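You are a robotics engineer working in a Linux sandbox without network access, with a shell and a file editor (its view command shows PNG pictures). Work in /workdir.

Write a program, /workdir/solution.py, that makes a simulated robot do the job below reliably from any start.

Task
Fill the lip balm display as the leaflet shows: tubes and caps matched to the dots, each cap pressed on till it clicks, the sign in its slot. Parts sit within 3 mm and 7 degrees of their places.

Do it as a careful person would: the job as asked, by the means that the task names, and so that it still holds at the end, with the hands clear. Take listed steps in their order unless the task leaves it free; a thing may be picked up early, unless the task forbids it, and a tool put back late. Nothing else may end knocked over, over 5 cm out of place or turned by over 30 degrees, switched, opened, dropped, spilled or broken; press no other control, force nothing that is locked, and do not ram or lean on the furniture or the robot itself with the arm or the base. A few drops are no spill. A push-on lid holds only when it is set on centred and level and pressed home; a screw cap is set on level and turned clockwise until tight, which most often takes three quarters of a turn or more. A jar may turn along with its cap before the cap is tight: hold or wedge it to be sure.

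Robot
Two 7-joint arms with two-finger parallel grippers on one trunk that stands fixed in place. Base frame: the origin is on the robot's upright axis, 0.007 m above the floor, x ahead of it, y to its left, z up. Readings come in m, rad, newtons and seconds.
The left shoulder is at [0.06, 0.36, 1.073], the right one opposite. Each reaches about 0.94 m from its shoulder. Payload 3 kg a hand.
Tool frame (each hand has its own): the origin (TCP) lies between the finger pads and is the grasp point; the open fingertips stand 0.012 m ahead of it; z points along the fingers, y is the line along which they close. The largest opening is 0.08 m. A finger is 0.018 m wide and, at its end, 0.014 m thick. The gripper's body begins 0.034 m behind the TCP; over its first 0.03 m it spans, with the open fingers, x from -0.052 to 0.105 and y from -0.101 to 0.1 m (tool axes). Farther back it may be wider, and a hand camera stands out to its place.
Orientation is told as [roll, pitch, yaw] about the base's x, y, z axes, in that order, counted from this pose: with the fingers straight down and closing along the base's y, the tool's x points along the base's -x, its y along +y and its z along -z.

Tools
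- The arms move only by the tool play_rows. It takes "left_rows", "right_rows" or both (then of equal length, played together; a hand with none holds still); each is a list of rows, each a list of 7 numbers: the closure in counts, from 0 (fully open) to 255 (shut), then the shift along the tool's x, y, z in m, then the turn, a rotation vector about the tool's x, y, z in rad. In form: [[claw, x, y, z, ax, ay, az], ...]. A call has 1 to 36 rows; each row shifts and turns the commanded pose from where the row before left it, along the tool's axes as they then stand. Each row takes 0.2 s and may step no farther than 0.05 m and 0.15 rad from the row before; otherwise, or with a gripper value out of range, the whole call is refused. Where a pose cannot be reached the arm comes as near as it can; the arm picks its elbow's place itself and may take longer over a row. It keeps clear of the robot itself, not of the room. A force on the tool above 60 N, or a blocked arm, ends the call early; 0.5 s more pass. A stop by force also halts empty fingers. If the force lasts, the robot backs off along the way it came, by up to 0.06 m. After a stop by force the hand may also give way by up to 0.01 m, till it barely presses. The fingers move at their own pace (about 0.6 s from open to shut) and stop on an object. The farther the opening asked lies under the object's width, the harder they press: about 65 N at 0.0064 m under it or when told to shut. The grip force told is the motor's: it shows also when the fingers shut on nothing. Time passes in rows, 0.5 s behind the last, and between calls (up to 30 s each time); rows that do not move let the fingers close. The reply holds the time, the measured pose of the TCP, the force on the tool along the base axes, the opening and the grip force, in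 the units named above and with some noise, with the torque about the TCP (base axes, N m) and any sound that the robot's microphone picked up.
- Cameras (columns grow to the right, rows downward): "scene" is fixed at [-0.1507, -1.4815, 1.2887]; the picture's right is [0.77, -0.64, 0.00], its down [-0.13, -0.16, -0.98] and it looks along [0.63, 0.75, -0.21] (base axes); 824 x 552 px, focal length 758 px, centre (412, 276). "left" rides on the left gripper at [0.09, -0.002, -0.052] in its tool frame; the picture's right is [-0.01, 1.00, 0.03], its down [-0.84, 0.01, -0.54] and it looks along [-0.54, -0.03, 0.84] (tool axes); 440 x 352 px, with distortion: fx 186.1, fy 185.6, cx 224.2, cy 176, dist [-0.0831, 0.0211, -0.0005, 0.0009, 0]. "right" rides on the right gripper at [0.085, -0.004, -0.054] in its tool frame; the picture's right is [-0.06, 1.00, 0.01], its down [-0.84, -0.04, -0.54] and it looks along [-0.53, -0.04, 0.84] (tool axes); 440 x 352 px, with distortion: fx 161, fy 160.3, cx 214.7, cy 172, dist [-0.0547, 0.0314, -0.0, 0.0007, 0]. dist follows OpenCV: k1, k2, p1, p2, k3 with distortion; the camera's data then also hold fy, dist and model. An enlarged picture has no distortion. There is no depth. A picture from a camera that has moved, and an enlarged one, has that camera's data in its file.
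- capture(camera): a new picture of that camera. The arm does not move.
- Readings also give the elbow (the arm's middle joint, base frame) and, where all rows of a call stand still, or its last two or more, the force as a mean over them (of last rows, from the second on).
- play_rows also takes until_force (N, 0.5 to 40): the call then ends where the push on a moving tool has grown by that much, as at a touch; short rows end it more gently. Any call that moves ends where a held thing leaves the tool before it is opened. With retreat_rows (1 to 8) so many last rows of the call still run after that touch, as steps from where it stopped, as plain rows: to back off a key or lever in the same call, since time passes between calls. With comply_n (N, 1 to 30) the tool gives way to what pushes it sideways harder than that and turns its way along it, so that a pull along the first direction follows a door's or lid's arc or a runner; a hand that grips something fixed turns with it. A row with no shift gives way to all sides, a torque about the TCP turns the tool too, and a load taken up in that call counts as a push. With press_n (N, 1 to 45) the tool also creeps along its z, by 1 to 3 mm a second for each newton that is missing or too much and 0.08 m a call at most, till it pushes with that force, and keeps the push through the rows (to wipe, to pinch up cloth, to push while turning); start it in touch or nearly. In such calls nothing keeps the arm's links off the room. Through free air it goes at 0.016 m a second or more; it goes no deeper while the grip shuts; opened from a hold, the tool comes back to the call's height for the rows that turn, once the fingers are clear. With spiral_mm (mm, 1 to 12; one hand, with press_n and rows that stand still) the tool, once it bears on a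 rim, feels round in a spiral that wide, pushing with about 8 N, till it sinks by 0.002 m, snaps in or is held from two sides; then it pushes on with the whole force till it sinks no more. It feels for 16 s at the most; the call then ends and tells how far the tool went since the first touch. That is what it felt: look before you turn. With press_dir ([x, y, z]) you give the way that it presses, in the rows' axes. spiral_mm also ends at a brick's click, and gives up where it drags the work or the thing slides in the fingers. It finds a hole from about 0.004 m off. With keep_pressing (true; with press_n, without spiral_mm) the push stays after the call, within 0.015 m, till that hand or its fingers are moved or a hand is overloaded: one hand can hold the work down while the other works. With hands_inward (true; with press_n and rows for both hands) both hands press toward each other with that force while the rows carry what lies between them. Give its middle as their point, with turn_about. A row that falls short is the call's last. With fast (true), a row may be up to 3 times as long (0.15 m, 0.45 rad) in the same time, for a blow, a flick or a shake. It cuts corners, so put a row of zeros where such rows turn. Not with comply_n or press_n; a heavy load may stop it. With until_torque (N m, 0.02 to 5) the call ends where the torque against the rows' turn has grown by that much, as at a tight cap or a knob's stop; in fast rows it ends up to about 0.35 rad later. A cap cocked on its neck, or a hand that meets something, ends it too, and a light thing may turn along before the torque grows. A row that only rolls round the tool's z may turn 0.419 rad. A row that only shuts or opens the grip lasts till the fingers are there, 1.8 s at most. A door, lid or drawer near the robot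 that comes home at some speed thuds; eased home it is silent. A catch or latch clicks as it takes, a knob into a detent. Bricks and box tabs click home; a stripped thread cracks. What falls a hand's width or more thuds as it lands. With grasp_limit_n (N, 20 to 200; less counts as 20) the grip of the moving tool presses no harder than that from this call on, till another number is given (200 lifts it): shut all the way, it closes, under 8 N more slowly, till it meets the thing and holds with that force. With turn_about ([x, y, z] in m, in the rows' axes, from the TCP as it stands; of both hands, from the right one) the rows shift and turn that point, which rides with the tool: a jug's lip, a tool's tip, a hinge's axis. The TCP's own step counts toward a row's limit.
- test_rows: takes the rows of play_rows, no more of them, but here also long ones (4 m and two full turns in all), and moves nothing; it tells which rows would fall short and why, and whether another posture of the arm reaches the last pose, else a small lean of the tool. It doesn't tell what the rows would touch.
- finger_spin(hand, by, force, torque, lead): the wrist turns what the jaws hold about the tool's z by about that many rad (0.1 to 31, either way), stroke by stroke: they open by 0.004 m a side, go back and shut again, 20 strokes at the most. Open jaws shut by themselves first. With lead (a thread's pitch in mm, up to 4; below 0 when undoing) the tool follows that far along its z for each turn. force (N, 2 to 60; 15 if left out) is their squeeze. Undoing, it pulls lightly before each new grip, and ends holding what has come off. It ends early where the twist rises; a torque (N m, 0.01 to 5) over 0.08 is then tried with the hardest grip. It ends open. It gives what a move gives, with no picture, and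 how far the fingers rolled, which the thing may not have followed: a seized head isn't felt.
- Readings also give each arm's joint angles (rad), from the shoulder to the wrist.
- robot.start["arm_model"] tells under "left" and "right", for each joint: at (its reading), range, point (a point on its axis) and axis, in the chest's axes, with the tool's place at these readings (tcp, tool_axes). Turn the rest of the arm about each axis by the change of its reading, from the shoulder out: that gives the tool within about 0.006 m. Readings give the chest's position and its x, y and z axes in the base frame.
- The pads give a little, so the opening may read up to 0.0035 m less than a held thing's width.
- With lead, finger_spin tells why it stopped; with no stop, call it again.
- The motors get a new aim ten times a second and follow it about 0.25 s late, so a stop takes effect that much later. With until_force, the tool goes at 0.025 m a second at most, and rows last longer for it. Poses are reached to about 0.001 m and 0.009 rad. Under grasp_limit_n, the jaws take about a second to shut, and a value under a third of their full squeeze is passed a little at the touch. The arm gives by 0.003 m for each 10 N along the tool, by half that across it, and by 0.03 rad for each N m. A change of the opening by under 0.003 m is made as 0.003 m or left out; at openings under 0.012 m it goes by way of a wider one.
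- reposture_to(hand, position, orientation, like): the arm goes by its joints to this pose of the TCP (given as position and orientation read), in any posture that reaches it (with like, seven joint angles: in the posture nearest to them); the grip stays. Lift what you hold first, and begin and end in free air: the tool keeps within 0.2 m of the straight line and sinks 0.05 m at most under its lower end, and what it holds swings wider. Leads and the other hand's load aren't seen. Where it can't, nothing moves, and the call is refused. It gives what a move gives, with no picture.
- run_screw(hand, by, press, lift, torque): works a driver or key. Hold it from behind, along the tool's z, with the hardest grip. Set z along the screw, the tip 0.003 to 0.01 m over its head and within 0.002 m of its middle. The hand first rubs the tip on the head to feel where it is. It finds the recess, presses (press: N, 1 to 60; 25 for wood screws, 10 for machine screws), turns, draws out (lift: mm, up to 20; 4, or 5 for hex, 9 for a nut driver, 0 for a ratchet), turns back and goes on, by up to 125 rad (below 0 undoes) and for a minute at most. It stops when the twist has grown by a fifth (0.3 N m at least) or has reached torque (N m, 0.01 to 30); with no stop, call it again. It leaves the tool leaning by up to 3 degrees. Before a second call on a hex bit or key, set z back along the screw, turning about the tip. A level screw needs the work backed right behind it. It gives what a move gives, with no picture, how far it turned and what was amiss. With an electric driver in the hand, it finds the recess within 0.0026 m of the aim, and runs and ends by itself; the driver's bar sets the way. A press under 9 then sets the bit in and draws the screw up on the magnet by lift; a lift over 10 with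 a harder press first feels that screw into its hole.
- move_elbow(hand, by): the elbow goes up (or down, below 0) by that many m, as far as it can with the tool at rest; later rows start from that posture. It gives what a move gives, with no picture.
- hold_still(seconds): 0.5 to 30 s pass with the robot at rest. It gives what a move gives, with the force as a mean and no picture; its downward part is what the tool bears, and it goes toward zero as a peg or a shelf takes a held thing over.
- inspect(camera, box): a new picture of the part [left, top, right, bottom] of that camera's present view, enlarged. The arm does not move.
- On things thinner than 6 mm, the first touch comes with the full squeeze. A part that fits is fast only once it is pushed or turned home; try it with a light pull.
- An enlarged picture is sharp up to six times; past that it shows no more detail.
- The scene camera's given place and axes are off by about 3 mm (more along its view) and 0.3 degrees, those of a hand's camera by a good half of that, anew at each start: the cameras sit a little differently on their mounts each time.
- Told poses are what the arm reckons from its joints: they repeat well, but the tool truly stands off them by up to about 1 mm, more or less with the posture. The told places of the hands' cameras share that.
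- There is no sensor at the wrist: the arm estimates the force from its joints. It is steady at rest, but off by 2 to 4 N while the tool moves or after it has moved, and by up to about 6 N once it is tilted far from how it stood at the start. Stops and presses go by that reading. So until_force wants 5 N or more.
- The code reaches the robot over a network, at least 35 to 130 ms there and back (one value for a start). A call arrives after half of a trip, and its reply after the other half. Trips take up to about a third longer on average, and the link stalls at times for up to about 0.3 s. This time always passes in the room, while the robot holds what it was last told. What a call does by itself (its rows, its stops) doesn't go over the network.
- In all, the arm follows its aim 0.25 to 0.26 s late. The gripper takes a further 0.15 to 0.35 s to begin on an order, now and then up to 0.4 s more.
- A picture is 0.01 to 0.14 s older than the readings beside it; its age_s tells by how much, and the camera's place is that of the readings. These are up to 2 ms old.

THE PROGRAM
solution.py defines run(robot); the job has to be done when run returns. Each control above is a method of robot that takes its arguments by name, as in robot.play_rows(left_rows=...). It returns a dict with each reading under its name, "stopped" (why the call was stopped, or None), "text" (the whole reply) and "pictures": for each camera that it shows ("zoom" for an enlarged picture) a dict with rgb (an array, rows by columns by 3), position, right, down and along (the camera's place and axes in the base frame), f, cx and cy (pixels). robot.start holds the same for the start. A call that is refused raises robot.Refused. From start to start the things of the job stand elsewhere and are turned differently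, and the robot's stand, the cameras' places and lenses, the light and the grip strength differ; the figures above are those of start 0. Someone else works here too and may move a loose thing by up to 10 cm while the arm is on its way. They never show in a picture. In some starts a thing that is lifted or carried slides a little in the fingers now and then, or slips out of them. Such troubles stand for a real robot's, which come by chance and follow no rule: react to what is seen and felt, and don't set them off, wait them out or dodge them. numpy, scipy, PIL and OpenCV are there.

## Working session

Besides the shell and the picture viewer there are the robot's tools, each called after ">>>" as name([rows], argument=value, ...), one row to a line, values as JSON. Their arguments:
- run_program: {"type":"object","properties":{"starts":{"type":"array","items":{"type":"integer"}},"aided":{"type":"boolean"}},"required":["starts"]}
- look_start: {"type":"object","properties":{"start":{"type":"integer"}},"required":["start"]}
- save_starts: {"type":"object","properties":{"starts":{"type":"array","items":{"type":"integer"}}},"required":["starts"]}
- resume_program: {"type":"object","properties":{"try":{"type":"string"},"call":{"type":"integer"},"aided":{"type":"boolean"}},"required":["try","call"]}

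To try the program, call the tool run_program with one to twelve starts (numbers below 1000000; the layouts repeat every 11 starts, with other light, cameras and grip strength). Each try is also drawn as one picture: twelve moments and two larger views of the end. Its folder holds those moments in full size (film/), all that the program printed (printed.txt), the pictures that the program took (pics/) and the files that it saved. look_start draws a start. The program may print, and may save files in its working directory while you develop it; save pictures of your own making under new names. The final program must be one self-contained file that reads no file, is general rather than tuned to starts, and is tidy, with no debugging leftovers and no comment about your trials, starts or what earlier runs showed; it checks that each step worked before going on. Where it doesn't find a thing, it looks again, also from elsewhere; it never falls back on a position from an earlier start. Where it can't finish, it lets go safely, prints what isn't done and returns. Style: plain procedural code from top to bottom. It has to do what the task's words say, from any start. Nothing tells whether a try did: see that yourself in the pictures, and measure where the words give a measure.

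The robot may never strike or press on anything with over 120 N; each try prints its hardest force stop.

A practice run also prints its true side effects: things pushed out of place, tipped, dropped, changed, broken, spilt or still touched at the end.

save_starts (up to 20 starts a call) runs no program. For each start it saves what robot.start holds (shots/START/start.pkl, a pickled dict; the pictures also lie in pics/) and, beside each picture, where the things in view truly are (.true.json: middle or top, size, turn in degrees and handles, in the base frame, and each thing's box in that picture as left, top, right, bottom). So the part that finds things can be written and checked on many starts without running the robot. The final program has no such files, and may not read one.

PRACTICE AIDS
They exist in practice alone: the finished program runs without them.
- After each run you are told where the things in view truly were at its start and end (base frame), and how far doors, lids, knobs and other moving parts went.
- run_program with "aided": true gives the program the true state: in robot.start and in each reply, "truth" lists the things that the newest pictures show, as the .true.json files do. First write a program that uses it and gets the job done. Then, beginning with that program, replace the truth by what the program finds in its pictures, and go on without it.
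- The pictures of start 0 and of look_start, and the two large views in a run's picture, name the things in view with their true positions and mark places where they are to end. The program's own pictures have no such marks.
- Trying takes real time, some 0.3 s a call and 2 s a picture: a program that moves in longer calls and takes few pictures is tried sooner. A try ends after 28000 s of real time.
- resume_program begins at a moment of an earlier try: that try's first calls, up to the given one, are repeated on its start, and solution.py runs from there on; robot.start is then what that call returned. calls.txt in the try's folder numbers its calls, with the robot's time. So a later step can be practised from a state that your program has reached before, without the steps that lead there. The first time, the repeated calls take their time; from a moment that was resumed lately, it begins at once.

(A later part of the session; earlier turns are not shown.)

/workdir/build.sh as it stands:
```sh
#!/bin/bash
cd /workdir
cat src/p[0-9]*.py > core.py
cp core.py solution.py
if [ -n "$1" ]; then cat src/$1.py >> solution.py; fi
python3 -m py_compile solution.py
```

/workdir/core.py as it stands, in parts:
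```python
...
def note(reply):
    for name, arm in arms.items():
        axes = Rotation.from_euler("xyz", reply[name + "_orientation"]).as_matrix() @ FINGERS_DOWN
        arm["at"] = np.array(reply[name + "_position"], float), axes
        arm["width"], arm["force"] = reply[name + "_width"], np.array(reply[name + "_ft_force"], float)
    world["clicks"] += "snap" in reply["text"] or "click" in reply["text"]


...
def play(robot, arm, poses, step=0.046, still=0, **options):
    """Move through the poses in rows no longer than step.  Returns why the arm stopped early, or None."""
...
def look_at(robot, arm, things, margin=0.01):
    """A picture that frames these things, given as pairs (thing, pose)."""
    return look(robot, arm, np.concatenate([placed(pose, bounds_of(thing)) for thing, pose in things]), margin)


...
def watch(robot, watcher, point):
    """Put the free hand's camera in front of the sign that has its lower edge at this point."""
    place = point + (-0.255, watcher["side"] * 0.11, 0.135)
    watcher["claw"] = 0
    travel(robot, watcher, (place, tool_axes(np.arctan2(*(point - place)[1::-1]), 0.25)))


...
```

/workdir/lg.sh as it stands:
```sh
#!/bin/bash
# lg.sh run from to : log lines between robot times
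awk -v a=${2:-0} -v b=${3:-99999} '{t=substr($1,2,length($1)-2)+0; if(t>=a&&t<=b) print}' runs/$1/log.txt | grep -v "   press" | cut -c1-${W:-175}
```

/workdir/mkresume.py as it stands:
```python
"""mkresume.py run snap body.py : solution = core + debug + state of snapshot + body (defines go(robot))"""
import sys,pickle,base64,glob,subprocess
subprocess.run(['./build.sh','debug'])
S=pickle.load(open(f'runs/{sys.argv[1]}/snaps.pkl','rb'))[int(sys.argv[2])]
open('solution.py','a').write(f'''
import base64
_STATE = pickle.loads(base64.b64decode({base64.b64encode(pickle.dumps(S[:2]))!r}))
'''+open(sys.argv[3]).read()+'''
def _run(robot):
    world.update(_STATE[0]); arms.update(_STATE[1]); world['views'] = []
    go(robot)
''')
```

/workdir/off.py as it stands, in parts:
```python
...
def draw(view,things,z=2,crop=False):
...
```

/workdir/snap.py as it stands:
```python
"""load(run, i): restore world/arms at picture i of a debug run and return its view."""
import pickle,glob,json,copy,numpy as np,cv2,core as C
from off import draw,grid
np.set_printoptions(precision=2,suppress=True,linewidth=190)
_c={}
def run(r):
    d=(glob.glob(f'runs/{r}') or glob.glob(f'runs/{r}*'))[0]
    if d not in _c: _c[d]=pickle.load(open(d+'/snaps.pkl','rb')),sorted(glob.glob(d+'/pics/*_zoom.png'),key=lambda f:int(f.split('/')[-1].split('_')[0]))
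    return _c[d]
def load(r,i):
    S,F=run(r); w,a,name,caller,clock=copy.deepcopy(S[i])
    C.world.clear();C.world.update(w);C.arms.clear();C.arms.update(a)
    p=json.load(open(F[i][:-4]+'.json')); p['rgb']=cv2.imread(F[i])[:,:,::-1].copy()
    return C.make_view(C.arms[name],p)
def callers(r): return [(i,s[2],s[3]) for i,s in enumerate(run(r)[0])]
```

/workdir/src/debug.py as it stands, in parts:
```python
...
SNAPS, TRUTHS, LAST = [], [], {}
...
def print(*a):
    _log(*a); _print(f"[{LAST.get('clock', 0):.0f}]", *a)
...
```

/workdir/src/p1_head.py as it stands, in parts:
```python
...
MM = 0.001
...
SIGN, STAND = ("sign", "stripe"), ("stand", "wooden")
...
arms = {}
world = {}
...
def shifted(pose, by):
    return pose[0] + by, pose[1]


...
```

>>> run_program(starts=[1,8,7,3], aided=true)

```text
start 1: the program ran to its end; ended at 75 s after 55 calls; force stops 0; side effects: none; picture: runs/014_start1/film.png
truly, at the start (base frame, m): lip balm display stand middle [0.787, -0.039, 0.786], turned -98.0 degrees; open lip balm tube middle [0.794, 0.172, 0.789], turned 98.0 degrees; open lip balm tube middle [0.839, 0.158, 0.789], turned -33.0 degrees; open lip balm tube middle [0.757, 0.129, 0.789], turned 79.0 degrees; open lip balm tube middle [0.818, 0.133, 0.789], turned 124.0 degrees; open lip balm tube middle [0.829, 0.277, 0.789], turned -45.0 degrees; open lip balm tube middle [0.846, 0.187, 0.789], turned 54.0 degrees; open lip balm tube middle [0.782, 0.236, 0.789], turned -155.0 degrees; header sign middle [0.872, -0.28, 0.8], turned 86.0 degrees; lip balm cap middle [0.733, -0.292, 0.768], turned -12.0 degrees; lip balm cap middle [0.793, -0.263, 0.768], turned 147.0 degrees; lip balm cap middle [0.815, -0.284, 0.768],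 turned -39.0 degrees; lip balm cap middle [0.801, -0.331, 0.768], turned -44.0 degrees; lip balm cap middle [0.812, -0.215, 0.768], turned 47.0 degrees; lip balm cap middle [0.741, -0.205, 0.768], turned -52.0 degrees; lip balm cap middle [0.751, -0.338, 0.768], turned 105.0 degrees
truly, at the end (base frame, m): lip balm display stand middle [0.787, -0.039, 0.786], turned -98.0 degrees; open lip balm tube middle [0.794, 0.172, 0.789], turned 98.0 degrees; open lip balm tube middle [0.839, 0.158, 0.789], turned -33.0 degrees; open lip balm tube middle [0.757, 0.129, 0.789], turned 79.0 degrees; open lip balm tube middle [0.818, 0.133, 0.789], turned 124.0 degrees; open lip balm tube middle [0.829, 0.277, 0.789], turned -45.0 degrees; open lip balm tube middle [0.846, 0.187, 0.789], turned 54.0 degrees; open lip balm tube middle [0.782, 0.236, 0.789], turned -155.0 degrees; header sign middle [0.829, -0.045, 0.839], turned 82.0 degrees; lip balm cap middle [0.733, -0.292, 0.768], turned -12.0 degrees; lip balm cap middle [0.793, -0.263, 0.768], turned 147.0 degrees; lip balm cap middle [0.816, -0.284, 0.768], turned -39.0 degrees; lip balm cap middle [0.801, -0.331, 0.768], turned -44.0 degrees; lip balm cap middle [0.812, -0.215, 0.768], turned 47.0 degrees; lip balm cap middle [0.742, -0.205, 0.768], turned -52.0 degrees; lip balm cap middle [0.751, -0.338, 0.768], turned 105.0 degrees
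[75] The display is filled.

start 8: the program ran to its end; ended at 627 s after 325 calls; force stops 0; side effects: none; picture: runs/014_start8/film.png
truly, at the start (base frame, m): lip balm display stand middle [0.806, 0.076, 0.766], turned -69.0 degrees; open lip balm tube middle [0.74, 0.222, 0.769], turned -2.0 degrees; open lip balm tube middle [0.805, 0.33, 0.769], turned -77.0 degrees; open lip balm tube middle [0.77, 0.25, 0.769], turned 163.0 degrees; open lip balm tube middle [0.813, 0.267, 0.769], turned 147.0 degrees; open lip balm tube middle [0.8, 0.209, 0.769], turned 143.0 degrees; open lip balm tube middle [0.82, 0.298, 0.769], turned -81.0 degrees; open lip balm tube middle [0.778, 0.302, 0.769], turned -102.0 degrees; header sign middle [0.904, -0.167, 0.78], turned 93.0 degrees; lip balm cap middle [0.76, -0.21, 0.748], turned 176.0 degrees; lip balm cap middle [0.819, -0.114, 0.748], turned 91.0 degrees; lip balm cap middle [0.837, -0.27, 0.748], turned 179.0 degrees; lip balm cap middle [0.802, -0.196, 0.748], turned -119.0 degrees; lip balm cap middle [0.75, -0.171, 0.748], turned -117.0 degrees; lip balm cap middle [0.823, -0.169, 0.748], turned -154.0 degrees; lip balm cap middle [0.754, -0.133, 0.748], turned 101.0 degrees
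truly, at the end (base frame, m): lip balm display stand middle [0.806, 0.076, 0.766], turned -69.0 degrees; open lip balm tube middle [0.74, 0.222, 0.769], turned -2.0 degrees; open lip balm tube middle [0.805, 0.33, 0.769], turned -77.0 degrees; open lip balm tube middle [0.77, 0.25, 0.769], turned 163.0 degrees; open lip balm tube middle [0.813, 0.267, 0.769], turned 147.0 degrees; open lip balm tube middle [0.8, 0.209, 0.769], turned 143.0 degrees; open lip balm tube middle [0.82, 0.298, 0.769], turned -81.0 degrees; open lip balm tube middle [0.778, 0.302, 0.769], turned -102.0 degrees; header sign middle [0.934, -0.165, 0.743], turned 93.0 degrees; lip balm cap middle [0.76, -0.21, 0.748], turned 176.0 degrees; lip balm cap middle [0.819, -0.114, 0.748], turned 91.0 degrees; lip balm cap middle [0.837, -0.27, 0.748], turned 179.0 degrees; lip balm cap middle [0.802, -0.196, 0.748], turned -119.0 degrees; lip balm cap middle [0.75, -0.171, 0.748], turned -117.0 degrees; lip balm cap middle [0.823, -0.169, 0.748], turned -154.0 degrees; lip balm cap middle [0.754, -0.133, 0.748], turned 101.0 degrees
[41] Trouble: the fingers did not close on the sign
[103] Trouble: not found: sign
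[184] Trouble: not found: sign
[268] Trouble: not found: sign
[351] Trouble: not found: sign
[433] Trouble: not found: sign
[518] Trouble: not found: sign
[603] Trouble: not found: sign
[627] Not done: sign

start 7: the program ran to its end; ended at 102 s after 63 calls; force stops 0; side effects: none; picture: runs/014_start7/film.png
truly, at the start (base frame, m): lip balm display stand middle [0.779, -0.002, 0.771], turned -77.0 degrees; open lip balm tube middle [0.77, 0.301, 0.773], turned 19.0 degrees; open lip balm tube middle [0.832, 0.223, 0.773], turned 135.0 degrees; open lip balm tube middle [0.816, 0.263, 0.773], turned -124.0 degrees; open lip balm tube middle [0.769, 0.25, 0.773], turned -51.0 degrees; open lip balm tube middle [0.763, 0.222, 0.773], turned 151.0 degrees; open lip balm tube middle [0.83, 0.172, 0.773], turned 88.0 degrees; open lip balm tube middle [0.817, 0.306, 0.773], turned 150.0 degrees; header sign middle [0.881, -0.231, 0.785], turned 88.0 degrees; lip balm cap middle [0.725, -0.225, 0.752], turned -6.0 degrees; lip balm cap middle [0.723, -0.276, 0.752], turned -68.0 degrees; lip balm cap middle [0.75, -0.15, 0.752], turned -78.0 degrees; lip balm cap middle [0.796, -0.292, 0.752], turned 21.0 degrees; lip balm cap middle [0.813, -0.269, 0.752], turned 102.0 degrees; lip balm cap middle [0.806, -0.15, 0.752], turned -61.0 degrees; lip balm cap middle [0.8, -0.19, 0.752], turned -128.0 degrees
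truly, at the end (base frame, m): lip balm display stand middle [0.779, -0.002, 0.771], turned -77.0 degrees; open lip balm tube middle [0.77, 0.301, 0.773], turned 19.0 degrees; open lip balm tube middle [0.832, 0.223, 0.773], turned 135.0 degrees; open lip balm tube middle [0.816, 0.263, 0.773], turned -124.0 degrees; open lip balm tube middle [0.769, 0.25, 0.773], turned -51.0 degrees; open lip balm tube middle [0.763, 0.222, 0.773], turned 151.0 degrees; open lip balm tube middle [0.83, 0.172, 0.773], turned 88.0 degrees; open lip balm tube middle [0.818, 0.306, 0.773], turned 150.0 degrees; header sign middle [0.825, 0.007, 0.825], turned 103.0 degrees; lip balm cap middle [0.725, -0.225, 0.752], turned -6.0 degrees; lip balm cap middle [0.724, -0.276, 0.752], turned -68.0 degrees; lip balm cap middle [0.751, -0.15, 0.752], turned -78.0 degrees; lip balm cap middle [0.797, -0.292, 0.752], turned 21.0 degrees; lip balm cap middle [0.814, -0.269, 0.752], turned 102.0 degrees; lip balm cap middle [0.806, -0.15, 0.752], turned -61.0 degrees; lip balm cap middle [0.801, -0.19, 0.752], turned -128.0 degrees
[102] The display is filled.

start 3: the program ran to its end; ended at 103 s after 63 calls; force stops 0; side effects: none; picture: runs/014_start3/film.png
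truly, at the start (base frame, m): lip balm display stand middle [0.766, 0.146, 0.768], turned -104.0 degrees; open lip balm tube middle [0.812, 0.296, 0.77], turned -9.0 degrees; open lip balm tube middle [0.797, 0.347, 0.77], turned -14.0 degrees; open lip balm tube middle [0.758, 0.278, 0.77], turned -57.0 degrees; open lip balm tube middle [0.796, 0.375, 0.77], turned 63.0 degrees; open lip balm tube middle [0.716, 0.385, 0.77], turned -31.0 degrees; open lip balm tube middle [0.73, 0.328, 0.77], turned 132.0 degrees; open lip balm tube middle [0.793, 0.423, 0.77], turned -102.0 degrees; header sign middle [0.866, -0.101, 0.781], turned 105.0 degrees; lip balm cap middle [0.749, -0.086, 0.75], turned -110.0 degrees; lip balm cap middle [0.838, -0.078, 0.75], turned 151.0 degrees; lip balm cap middle [0.827, -0.112, 0.75], turned -169.0 degrees; lip balm cap middle [0.825, -0.033, 0.75], turned -74.0 degrees; lip balm cap middle [0.755, -0.155, 0.75], turned 165.0 degrees; lip balm cap middle [0.83, -0.15, 0.75], turned 38.0 degrees; lip balm cap middle [0.742, -0.056, 0.75], turned 103.0 degrees
truly, at the end (base frame, m): lip balm display stand middle [0.766, 0.146, 0.768], turned -104.0 degrees; open lip balm tube middle [0.812, 0.296, 0.77], turned -9.0 degrees; open lip balm tube middle [0.797, 0.347, 0.77], turned -14.0 degrees; open lip balm tube middle [0.758, 0.278, 0.77], turned -57.0 degrees; open lip balm tube middle [0.796, 0.375, 0.77], turned 63.0 degrees; open lip balm tube middle [0.716, 0.385, 0.77], turned -31.0 degrees; open lip balm tube middle [0.73, 0.328, 0.77], turned 132.0 degrees; open lip balm tube middle [0.793, 0.423, 0.77], turned -102.0 degrees; header sign middle [0.807, 0.136, 0.819], turned 76.0 degrees; lip balm cap middle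 [0.749, -0.086, 0.75], turned -110.0 degrees; lip balm cap middle [0.838, -0.078, 0.75], turned 151.0 degrees; lip balm cap middle [0.827, -0.112, 0.75], turned -169.0 degrees; lip balm cap middle [0.825, -0.033, 0.75], turned -74.0 degrees; lip balm cap middle [0.755, -0.155, 0.75], turned 165.0 degrees; lip balm cap middle [0.83, -0.15, 0.75], turned 38.0 degrees; lip balm cap middle [0.742, -0.056, 0.75], turned 103.0 degrees
[103] The display is filled.
```

```bash
cd /workdir && for r in 1 7 3; do W=200 ./lg.sh 014_start$r 14; echo; done; W=200 ./lg.sh 014_start8 0 70; ./build.sh; python3 - <<'E'
from snap import *
r='014_start8'
print(callers(r)[12:20])
I=[]
cs=callers(r)
for i in [c[0] for c in cs if 'approach' in c[2]][:2]+[18,24]:
    v=load(r,i); I.append(draw(v,{C.SIGN:C.world['loose'][C.SIGN]} if C.SIGN in C.world['loose'] else {}))
import cv2
cv2.imwrite('v/a.png',np.vstack([np.hstack([cv2.resize(x,(700,560)) for x in I[:2]]),np.hstack([cv2.resize(x,(700,560)) for x in I[2:]])]))
E
```

```text
[18] find_things #14 0.71 views=12
[18] survey #14 mat=0.7586 k=0.9441 stand=[786.13 -40.29 758.11] -8.1 loose=15 lying=[] errors=[(('sign', 'stripe'), 3.2)]
[18] plan_sign #14 cost=4.8 right p=[ 867.02 -329.9   835.1 ] spin=89 tilt=26 stretch=0.667 [-19.01   0.    89.19] slot=(np.float64(0.2429346441024621), 0.0)
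[45] take #16 ('sign', 'stripe') w=1.9 in_hand=[-19.01   0.    89.19] ang=-20.0
[53] measure_sign_in_hand #18 in_hand=[-21.52   0.    91.38] ang=-18.1 err=[-0.32 -0.57 -0.89] true tilt=2 mine=1.9
[53] corner_depths #18 [-27.06 -31.51] at [ 1.05  3.39 29.29] F=[0.  1.4 0.9]
[55] measure_sign_in_hand #20 in_hand=[-21.69  -0.    91.07] ang=-17.9 err=[-0.59 -0.42 -0.12] true tilt=4 mine=4.3
[55] corner_depths #20 [ -7.91 -17.87] at [ 0.69  3.12 12.89] F=[-0.2 -0.1  1.8]
[55] measure_near_end #20 in_hand=[-21.69  -0.    91.07] ang=-17.9
[59] measure_sign_in_hand #21 in_hand=[-21.67  -0.    90.88] ang=-17.9 err=[ 0.05 -0.41 -0.42] true tilt=4 mine=3.7
[59] corner_depths #21 [ 4.73 -3.87] at [-0.89  2.51 -0.43] F=[-2.4  0.3  1.5]
[62] measure_sign_in_hand #22 in_hand=[-21.06  -0.    91.18] ang=-17.9 err=[-0.04 -0.79 -1.08] true tilt=0 mine=0.2
[62] corner_depths #22 [17.25 17.12] at [ -0.04   0.59 -17.18] F=[-3.6  1.7  5.4]
[62] enter_slot #22 True lean=0 aside=0.0
[67] insert_sign #22 [-0.04  0.59 -0.19] F=[ 0.   1.5 -0.9]
[67] confirm_sign #24 done
[75] The display is filled.
[75] real 80 cpu 9 pictures 25

[15] find_things #13 0.66 views=12
[15] survey #13 mat=0.7433 k=0.9779 stand=[776.56  -3.28 744.24] 13.4 loose=15 lying=[] errors=[]
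[15] plan_sign #13 cost=10.8 right p=[ 877.81 -280.05  821.23] spin=88 tilt=16 stretch=0.685 [-48.9    0.    80.17] slot=(np.float64(12.375004799303001), 0.20943951023931956)
[43] take #15 ('sign', 'stripe') w=2.3 in_hand=[-48.9    0.    80.17] ang=0.0
[50] measure_sign_in_hand #16 in_hand=[-49.15   0.    79.29] ang=1.5 err=[-0.18 -1.84 -0.68] true tilt=1 mine=1.5
[52] plan_take_over #16 cost=2.5 left p=[689.49  49.51 987.85] spin=-90 tilt=39 stretch=0.571 giver right p=[690.  -48.7 986.5] spin=90 tilt=0 stretch=0.626
[73] hand_over #16 w=0.0023
[81] measure_sign_in_hand #18 in_hand=[13.59  0.   92.21] ang=-39.9 err=[-0.29  0.45 -0.65] true tilt=0 mine=0.2
[81] corner_depths #18 [-31.11 -30.7 ] at [ 0.49  2.22 30.91] F=[-0.7  1.6  1. ]
[82] measure_sign_in_hand #20 in_hand=[13.34  0.   92.54] ang=-40.0 err=[-0.6   0.75 -1.11] true tilt=4 mine=3.9
[82] corner_depths #20 [-17.42  -8.2 ] at [-0.6  -2.69 12.81] F=[-1.7  2.2  1.5]
[82] measure_near_end #20 in_hand=[13.34  0.   92.54] ang=-40.0
[86] measure_sign_in_hand #21 in_hand=[13.14  0.   92.82] ang=-40.0 err=[-0.51  0.84 -1.47] true tilt=4 mine=3.9
[86] corner_depths #21 [-4.04  5.16] at [ 0.55 -2.84 -0.56] F=[-0.2  1.   0.7]
[89] measure_sign_in_hand #22 in_hand=[13.55  0.   92.64] ang=-40.1 err=[-0.24  0.87 -0.9 ] true tilt=0 mine=0.2
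[89] corner_depths #22 [18.26 17.9 ] at [  0.59  -0.84 -18.08] F=[-1.6  2.2  5.4]
[89] enter_slot #22 True lean=0 aside=0.0
[94] insert_sign #22 [ 0.59 -0.84 -0.48] F=[-1.6  1.3  0.3]
[94] confirm_sign #24 done
[102] The display is filled.
[102] real 126 cpu 10 pictures 25

[16] find_things #13 0.67 views=12
[16] survey #13 mat=0.7425 k=0.9226 stand=[764.92 145.11 742.26] -13.8 loose=15 lying=[] errors=[]
[16] plan_sign #13 cost=10.0 right p=[ 875.07 -145.58  818.01] spin=106 tilt=22 stretch=0.696 [-32.85   0.    82.73] slot=(inf, 0.0)
[44] take #15 ('sign', 'stripe') w=1.8 in_hand=[-32.85   0.    82.73] ang=-10.0
[50] measure_sign_in_hand #16 in_hand=[-37.9    0.    83.69] ang=-4.6 err=[-0.01 -0.03  0.7 ] true tilt=6 mine=5.4
[53] plan_take_over #16 cost=3.8 left p=[690.17  46.34 984.24] spin=-90 tilt=35 stretch=0.577 giver right p=[690.  -46.6 981. ] spin=90 tilt=10 stretch=0.610
[74] hand_over #16 w=0.0023
[83] measure_sign_in_hand #18 in_hand=[15.2   0.   87.91] ang=-41.0 err=[ 0.67  1.55 -0.34] true tilt=3 mine=3.2
[83] corner_depths #18 [-26.97 -28.82] at [-1.18  2.27 27.89] F=[1.4 0.3 0.9]
[84] measure_sign_in_hand #20 in_hand=[14.83 -0.   88.14] ang=-40.9 err=[ 1.13  1.7  -0.24] true tilt=5 mine=5.2
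[84] corner_depths #20 [-17.87  -8.31] at [-0.98 -3.07 13.09] F=[1.9 0.2 1.3]
[84] measure_near_end #20 in_hand=[14.83 -0.   88.14] ang=-40.9
[88] measure_sign_in_hand #21 in_hand=[15.05 -0.   87.99] ang=-41.0 err=[ 0.29  1.31 -0.68] true tilt=5 mine=5.1
[88] corner_depths #21 [-4.36  5.07] at [ 0.03 -2.16 -0.36] F=[1.  0.4 2. ]
[91] measure_sign_in_hand #22 in_hand=[15.47 -0.   87.89] ang=-40.9 err=[ 1.23  1.21 -0.07] true tilt=2 mine=2.8
[91] corner_depths #22 [16.82 16.89] at [  0.88   0.92 -16.86] F=[-1.3  1.1  5.3]
[91] enter_slot #22 True lean=3 aside=0.0
[94] insert_sign #22 [ 0.88  0.92 -0.25] F=[ 0.6  1.2 -0.1]
[94] confirm_sign #24 done
[103] The display is filled.
[103] real 121 cpu 10 pictures 25

[2] calibrate_camera #0 left [ 1.12 -0.86 -2.67]
[5] calibrate_camera #1 right [ 0.01  0.82 -2.06]
[15] find_things #13 0.77 views=12
[15] survey #13 mat=0.7392 k=0.9237 stand=[803.87  76.56 739.33] 21.0 loose=15 lying=[] errors=[]
[15] plan_sign #13 cost=11.9 right p=[ 904.51 -212.56  814.06] spin=95 tilt=26 stretch=0.699 [-32.89   0.    82.82] slot=(inf, 0.0)
[41] Trouble: the fingers did not close on the sign
[58] find_things #27 0.00 views=12
[68] find_things #33 0.00 views=18
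[(12, 'right', 'survey>overview'), (13, 'right', 'survey>overview'), (14, 'right', 'pick_sign>approach'), (15, 'right', 'approach>look_at'), (16, 'left', 'survey>overview'), (17, 'left', 'survey>overview'), (18, 'left', 'survey>overview'), (19, 'right', 'survey>overview')]
```

View /workdir/v/a.png

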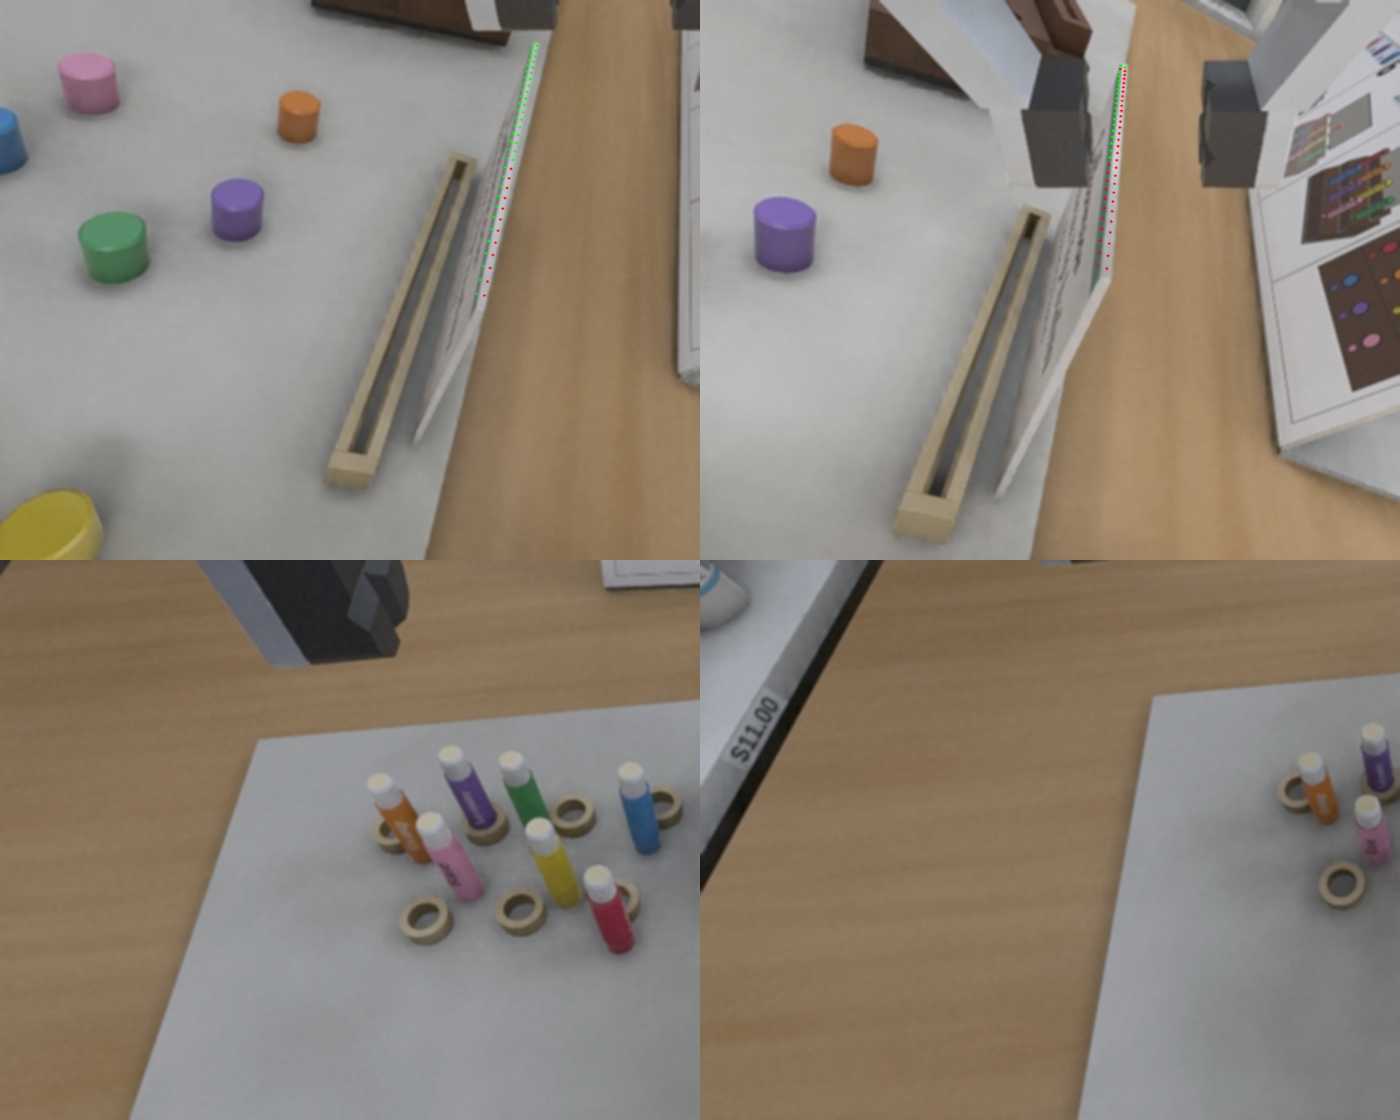

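```bash
cd /workdir && sed -n 15,36p runs/014_start8/calls.txt; cat > b1.py <<'E'
def go(robot):
    arm = arms['right']; w = arms['left']
    note(robot.start); arm['aim'] = arm['at']
    watch(robot, w, world['loose'][SIGN][0] + (0, 0.05, 0.03))
    look_at(robot, w, [(SIGN, world['loose'][SIGN])], 0.02)
    look_at(robot, arm, [(SIGN, world['loose'][SIGN])], 0.02)
    arm['claw'] = 255
    for i in range(4):
        play(robot, arm, [], still=3, grasp_limit_n=22)
        print(arm['width'], arm['force'])
        look_at(robot, arm, [(SIGN, world['loose'][SIGN])], 0.02)
E
python3 mkresume.py 014_start8 15 b1.py
```

```text
15 12.8 s inspect
16 12.9 s inspect
17 15.3 s play_rows
18 15.4 s inspect
19 15.5 s inspect
20 15.6 s inspect
21 26.4 s play_rows
22 31.8 s play_rows
23 31.8 s inspect
24 33.7 s play_rows
25 33.8 s inspect
26 34.8 s play_rows
27 36.7 s play_rows
28 39.1 s play_rows
29 40.7 s play_rows
30 45.9 s play_rows
31 48.8 s play_rows
32 48.9 s inspect
33 49.0 s inspect
34 49.1 s inspect
35 52.7 s play_rows
36 52.8 s inspect
```

>>> resume_program(try="014_start8", call=27, aided=true)

```text
start 8: the program ran to its end; ended at 47 s after 11 calls; force stops 0; side effects: none; picture: runs/015_start8/film.png
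truly, at the start (base frame, m): lip balm display stand middle [0.806, 0.076, 0.766], turned -69.0 degrees; open lip balm tube middle [0.74, 0.222, 0.769], turned -2.0 degrees; open lip balm tube middle [0.805, 0.33, 0.769], turned -77.0 degrees; open lip balm tube middle [0.77, 0.25, 0.769], turned 163.0 degrees; open lip balm tube middle [0.813, 0.267, 0.769], turned 147.0 degrees; open lip balm tube middle [0.8, 0.209, 0.769], turned 143.0 degrees; open lip balm tube middle [0.82, 0.298, 0.769], turned -81.0 degrees; open lip balm tube middle [0.778, 0.302, 0.769], turned -102.0 degrees; header sign middle [0.904, -0.167, 0.78], turned 93.0 degrees; lip balm cap middle [0.76, -0.21, 0.748], turned 176.0 degrees; lip balm cap middle [0.819, -0.114, 0.748], turned 91.0 degrees; lip balm cap middle [0.837, -0.27, 0.748], turned 179.0 degrees; lip balm cap middle [0.802, -0.196, 0.748], turned -119.0 degrees; lip balm cap middle [0.75, -0.171, 0.748], turned -117.0 degrees; lip balm cap middle [0.823, -0.169, 0.748], turned -154.0 degrees; lip balm cap middle [0.754, -0.133, 0.748], turned 101.0 degrees
truly, at the end (base frame, m): lip balm display stand middle [0.806, 0.076, 0.766], turned -69.0 degrees; open lip balm tube middle [0.74, 0.222, 0.769], turned -2.0 degrees; open lip balm tube middle [0.805, 0.33, 0.769], turned -77.0 degrees; open lip balm tube middle [0.77, 0.25, 0.769], turned 163.0 degrees; open lip balm tube middle [0.813, 0.267, 0.769], turned 147.0 degrees; open lip balm tube middle [0.8, 0.209, 0.769], turned 143.0 degrees; open lip balm tube middle [0.82, 0.298, 0.769], turned -81.0 degrees; open lip balm tube middle [0.778, 0.302, 0.769], turned -102.0 degrees; header sign middle [0.948, -0.162, 0.737], turned 85.0 degrees; lip balm cap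 middle [0.76, -0.21, 0.748], turned 176.0 degrees; lip balm cap middle [0.819, -0.114, 0.748], turned 91.0 degrees; lip balm cap middle [0.837, -0.27, 0.748], turned 179.0 degrees; lip balm cap middle [0.802, -0.196, 0.748], turned -119.0 degrees; lip balm cap middle [0.75, -0.171, 0.748], turned -117.0 degrees; lip balm cap middle [0.823, -0.169, 0.748], turned -154.0 degrees; lip balm cap middle [0.754, -0.133, 0.748], turned 101.0 degrees
[43] 0.0 [0.8 2.1 1.3]
[44] 0.0 [0.7 2.4 1.4]
[46] 0.0 [0.8 2.3 1.3]
[47] 0.0 [0.7 2.2 1.4]
```

```bash
cd /workdir && python3 - <<'E'
import cv2,glob,numpy as np
F=sorted(glob.glob('runs/015_start8/pics/*_zoom.png'),key=lambda f:int(f.split('/')[-1].split('_')[0]))
print(F)
I=[cv2.resize(cv2.imread(f),(600,480)) for f in F[-6:-3]]
cv2.imwrite('v/a.png',np.hstack(I))
E
cat runs/015_start8/log.txt
```

```text
['runs/015_start8/pics/035_zoom.png', 'runs/015_start8/pics/036_zoom.png', 'runs/015_start8/pics/038_zoom.png', 'runs/015_start8/pics/040_zoom.png', 'runs/015_start8/pics/043_zoom.png', 'runs/015_start8/pics/045_zoom.png']
[43] 0.0 [0.8 2.1 1.3]
[44] 0.0 [0.7 2.4 1.4]
[46] 0.0 [0.8 2.3 1.3]
[47] 0.0 [0.7 2.2 1.4]
[47] real 8 cpu 0 pictures 6
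```

View /workdir/v/a.png

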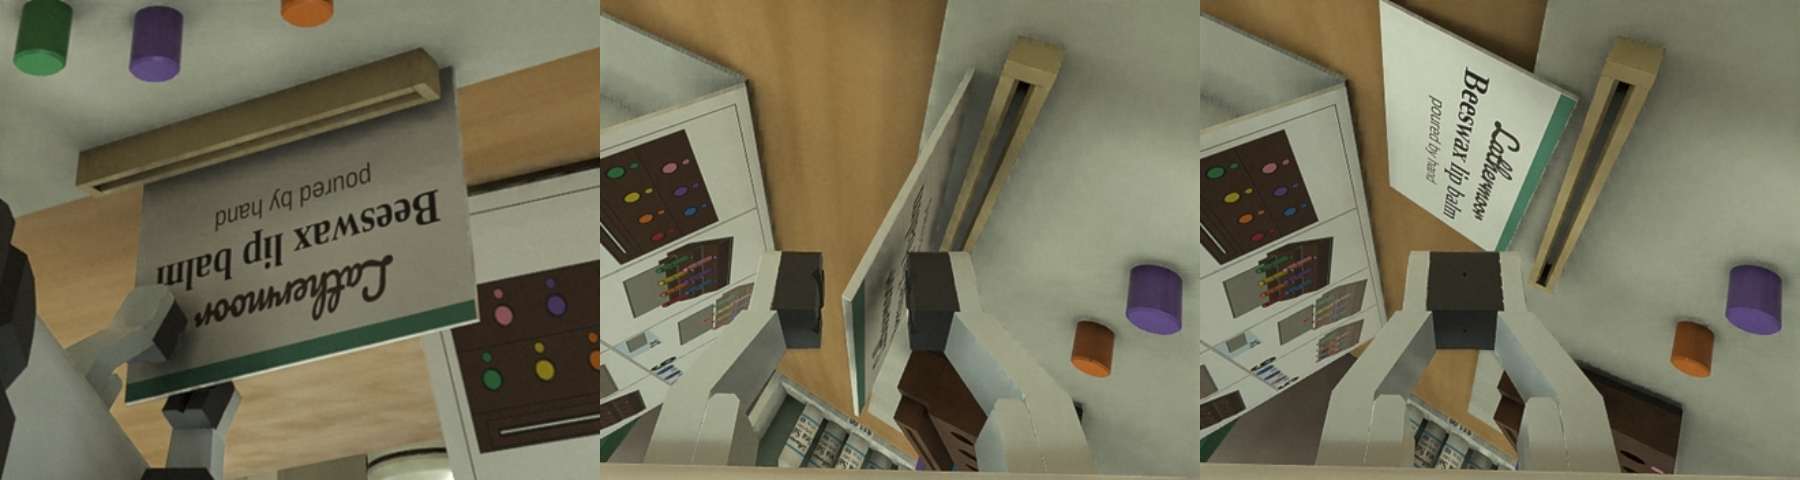

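```bash
cd /workdir && sed -n 22,32p runs/014_start1/calls.txt; cat > b1.py <<'E'
def sign_truth(robot, arm, what):
    look_at(robot, arm, [(SIGN, world['loose'][SIGN])], 0.02)
    T = LAST['truth']; T = T['things'] if isinstance(T, dict) else T
    t = [t for t in T if 'header' in t['name']][0]
    print(what, t['centre'], t['tilt'], t['foot_top_z'], arm['force'])
def go(robot):
    arm = arms['right']
    note(robot.start); arm['aim'] = arm['at']
    X = world['loose'][SIGN][1][:, 0]
    base = arm['aim']
    for d in (0, -10, -14, -18, -22, -26, -30, -34, 0):
        r = play(robot, arm, [shifted(base, d * MM * X)], 0.002, still=3, until_force=10)
        sign_truth(robot, arm, f'pushed {d} {bool(r)}')
E
python3 mkresume.py 014_start1 16 b1.py
```

```text
22 17.9 s inspect
23 27.7 s play_rows
24 33.0 s play_rows
25 33.1 s inspect
26 35.0 s play_rows
27 35.1 s inspect
28 36.1 s play_rows
29 38.1 s play_rows
30 40.1 s play_rows
31 41.3 s play_rows
32 43.5 s play_rows
```

>>> resume_program(try="014_start1", call=29, aided=true)

```text
start 1: the program ran to its end; ended at 58 s after 18 calls; force stops 0; side effects: wj balm header is still touched; picture: runs/016_start1/film.png
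truly, at the start (base frame, m): lip balm display stand middle [0.787, -0.039, 0.786], turned -98.0 degrees; open lip balm tube middle [0.794, 0.172, 0.789], turned 98.0 degrees; open lip balm tube middle [0.839, 0.158, 0.789], turned -33.0 degrees; open lip balm tube middle [0.757, 0.129, 0.789], turned 79.0 degrees; open lip balm tube middle [0.818, 0.133, 0.789], turned 124.0 degrees; open lip balm tube middle [0.829, 0.277, 0.789], turned -45.0 degrees; open lip balm tube middle [0.846, 0.187, 0.789], turned 54.0 degrees; open lip balm tube middle [0.782, 0.236, 0.789], turned -155.0 degrees; header sign middle [0.872, -0.28, 0.8], turned 86.0 degrees; lip balm cap middle [0.733, -0.292, 0.768], turned -12.0 degrees; lip balm cap middle [0.793, -0.263, 0.768], turned 147.0 degrees; lip balm cap middle [0.815, -0.284, 0.768], turned -39.0 degrees; lip balm cap middle [0.801, -0.331, 0.768], turned -44.0 degrees; lip balm cap middle [0.812, -0.215, 0.768], turned 47.0 degrees; lip balm cap middle [0.741, -0.205, 0.768], turned -52.0 degrees; lip balm cap middle [0.751, -0.338, 0.768], turned 105.0 degrees
truly, at the end (base frame, m): lip balm display stand middle [0.779, -0.038, 0.786], turned -99.0 degrees; open lip balm tube middle [0.79, 0.173, 0.789], turned 97.0 degrees; open lip balm tube middle [0.835, 0.158, 0.789], turned -34.0 degrees; open lip balm tube middle [0.752, 0.131, 0.789], turned 78.0 degrees; open lip balm tube middle [0.813, 0.133, 0.789], turned 123.0 degrees; open lip balm tube middle [0.827, 0.277, 0.789], turned -46.0 degrees; open lip balm tube middle [0.842, 0.187, 0.789], turned 53.0 degrees; open lip balm tube middle [0.78, 0.236, 0.789], turned -156.0 degrees; header sign middle [0.863, -0.282, 0.8], turned 85.0 degrees; lip balm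 cap middle [0.722, -0.29, 0.768], turned -13.0 degrees; lip balm cap middle [0.783, -0.263, 0.768], turned 146.0 degrees; lip balm cap middle [0.805, -0.284, 0.768], turned -40.0 degrees; lip balm cap middle [0.789, -0.33, 0.768], turned -45.0 degrees; lip balm cap middle [0.802, -0.215, 0.768], turned 46.0 degrees; lip balm cap middle [0.732, -0.203, 0.768], turned -53.0 degrees; lip balm cap middle [0.739, -0.336, 0.768], turned 104.0 degrees
[40] pushed 0 False [0.872, -0.28, 0.8] 0 [0.758, 0.841] [0.2 2.  0.1]
[42] pushed -10 False [0.87, -0.28, 0.8] 3 [0.758, 0.841] [-0.4  1.7 -0.2]
[44] pushed -14 False [0.868, -0.28, 0.8] 5 [0.758, 0.841] [ 0.4  2.1 -0.4]
[46] pushed -18 False [0.868, -0.28, 0.8] 6 [0.758, 0.841] [ 4.   1.7 -0.9]
[48] pushed -22 False [0.865, -0.281, 0.8] 6 [0.759, 0.841] [ 8.7  1.5 -0.2]
[50] pushed -26 False [0.863, -0.281, 0.8] 6 [0.759, 0.842] [9.6 0.9 0.6]
[52] pushed -30 False [0.857, -0.281, 0.8] 6 [0.759, 0.842] [5.3 1.1 1.1]
[53] pushed -34 False [0.856, -0.281, 0.8] 6 [0.759, 0.842] [ 9.9 -0.1  3.2]
[58] pushed 0 False [0.863, -0.282, 0.8] 6 [0.758, 0.841] [-3.6  1.   0.4]
```

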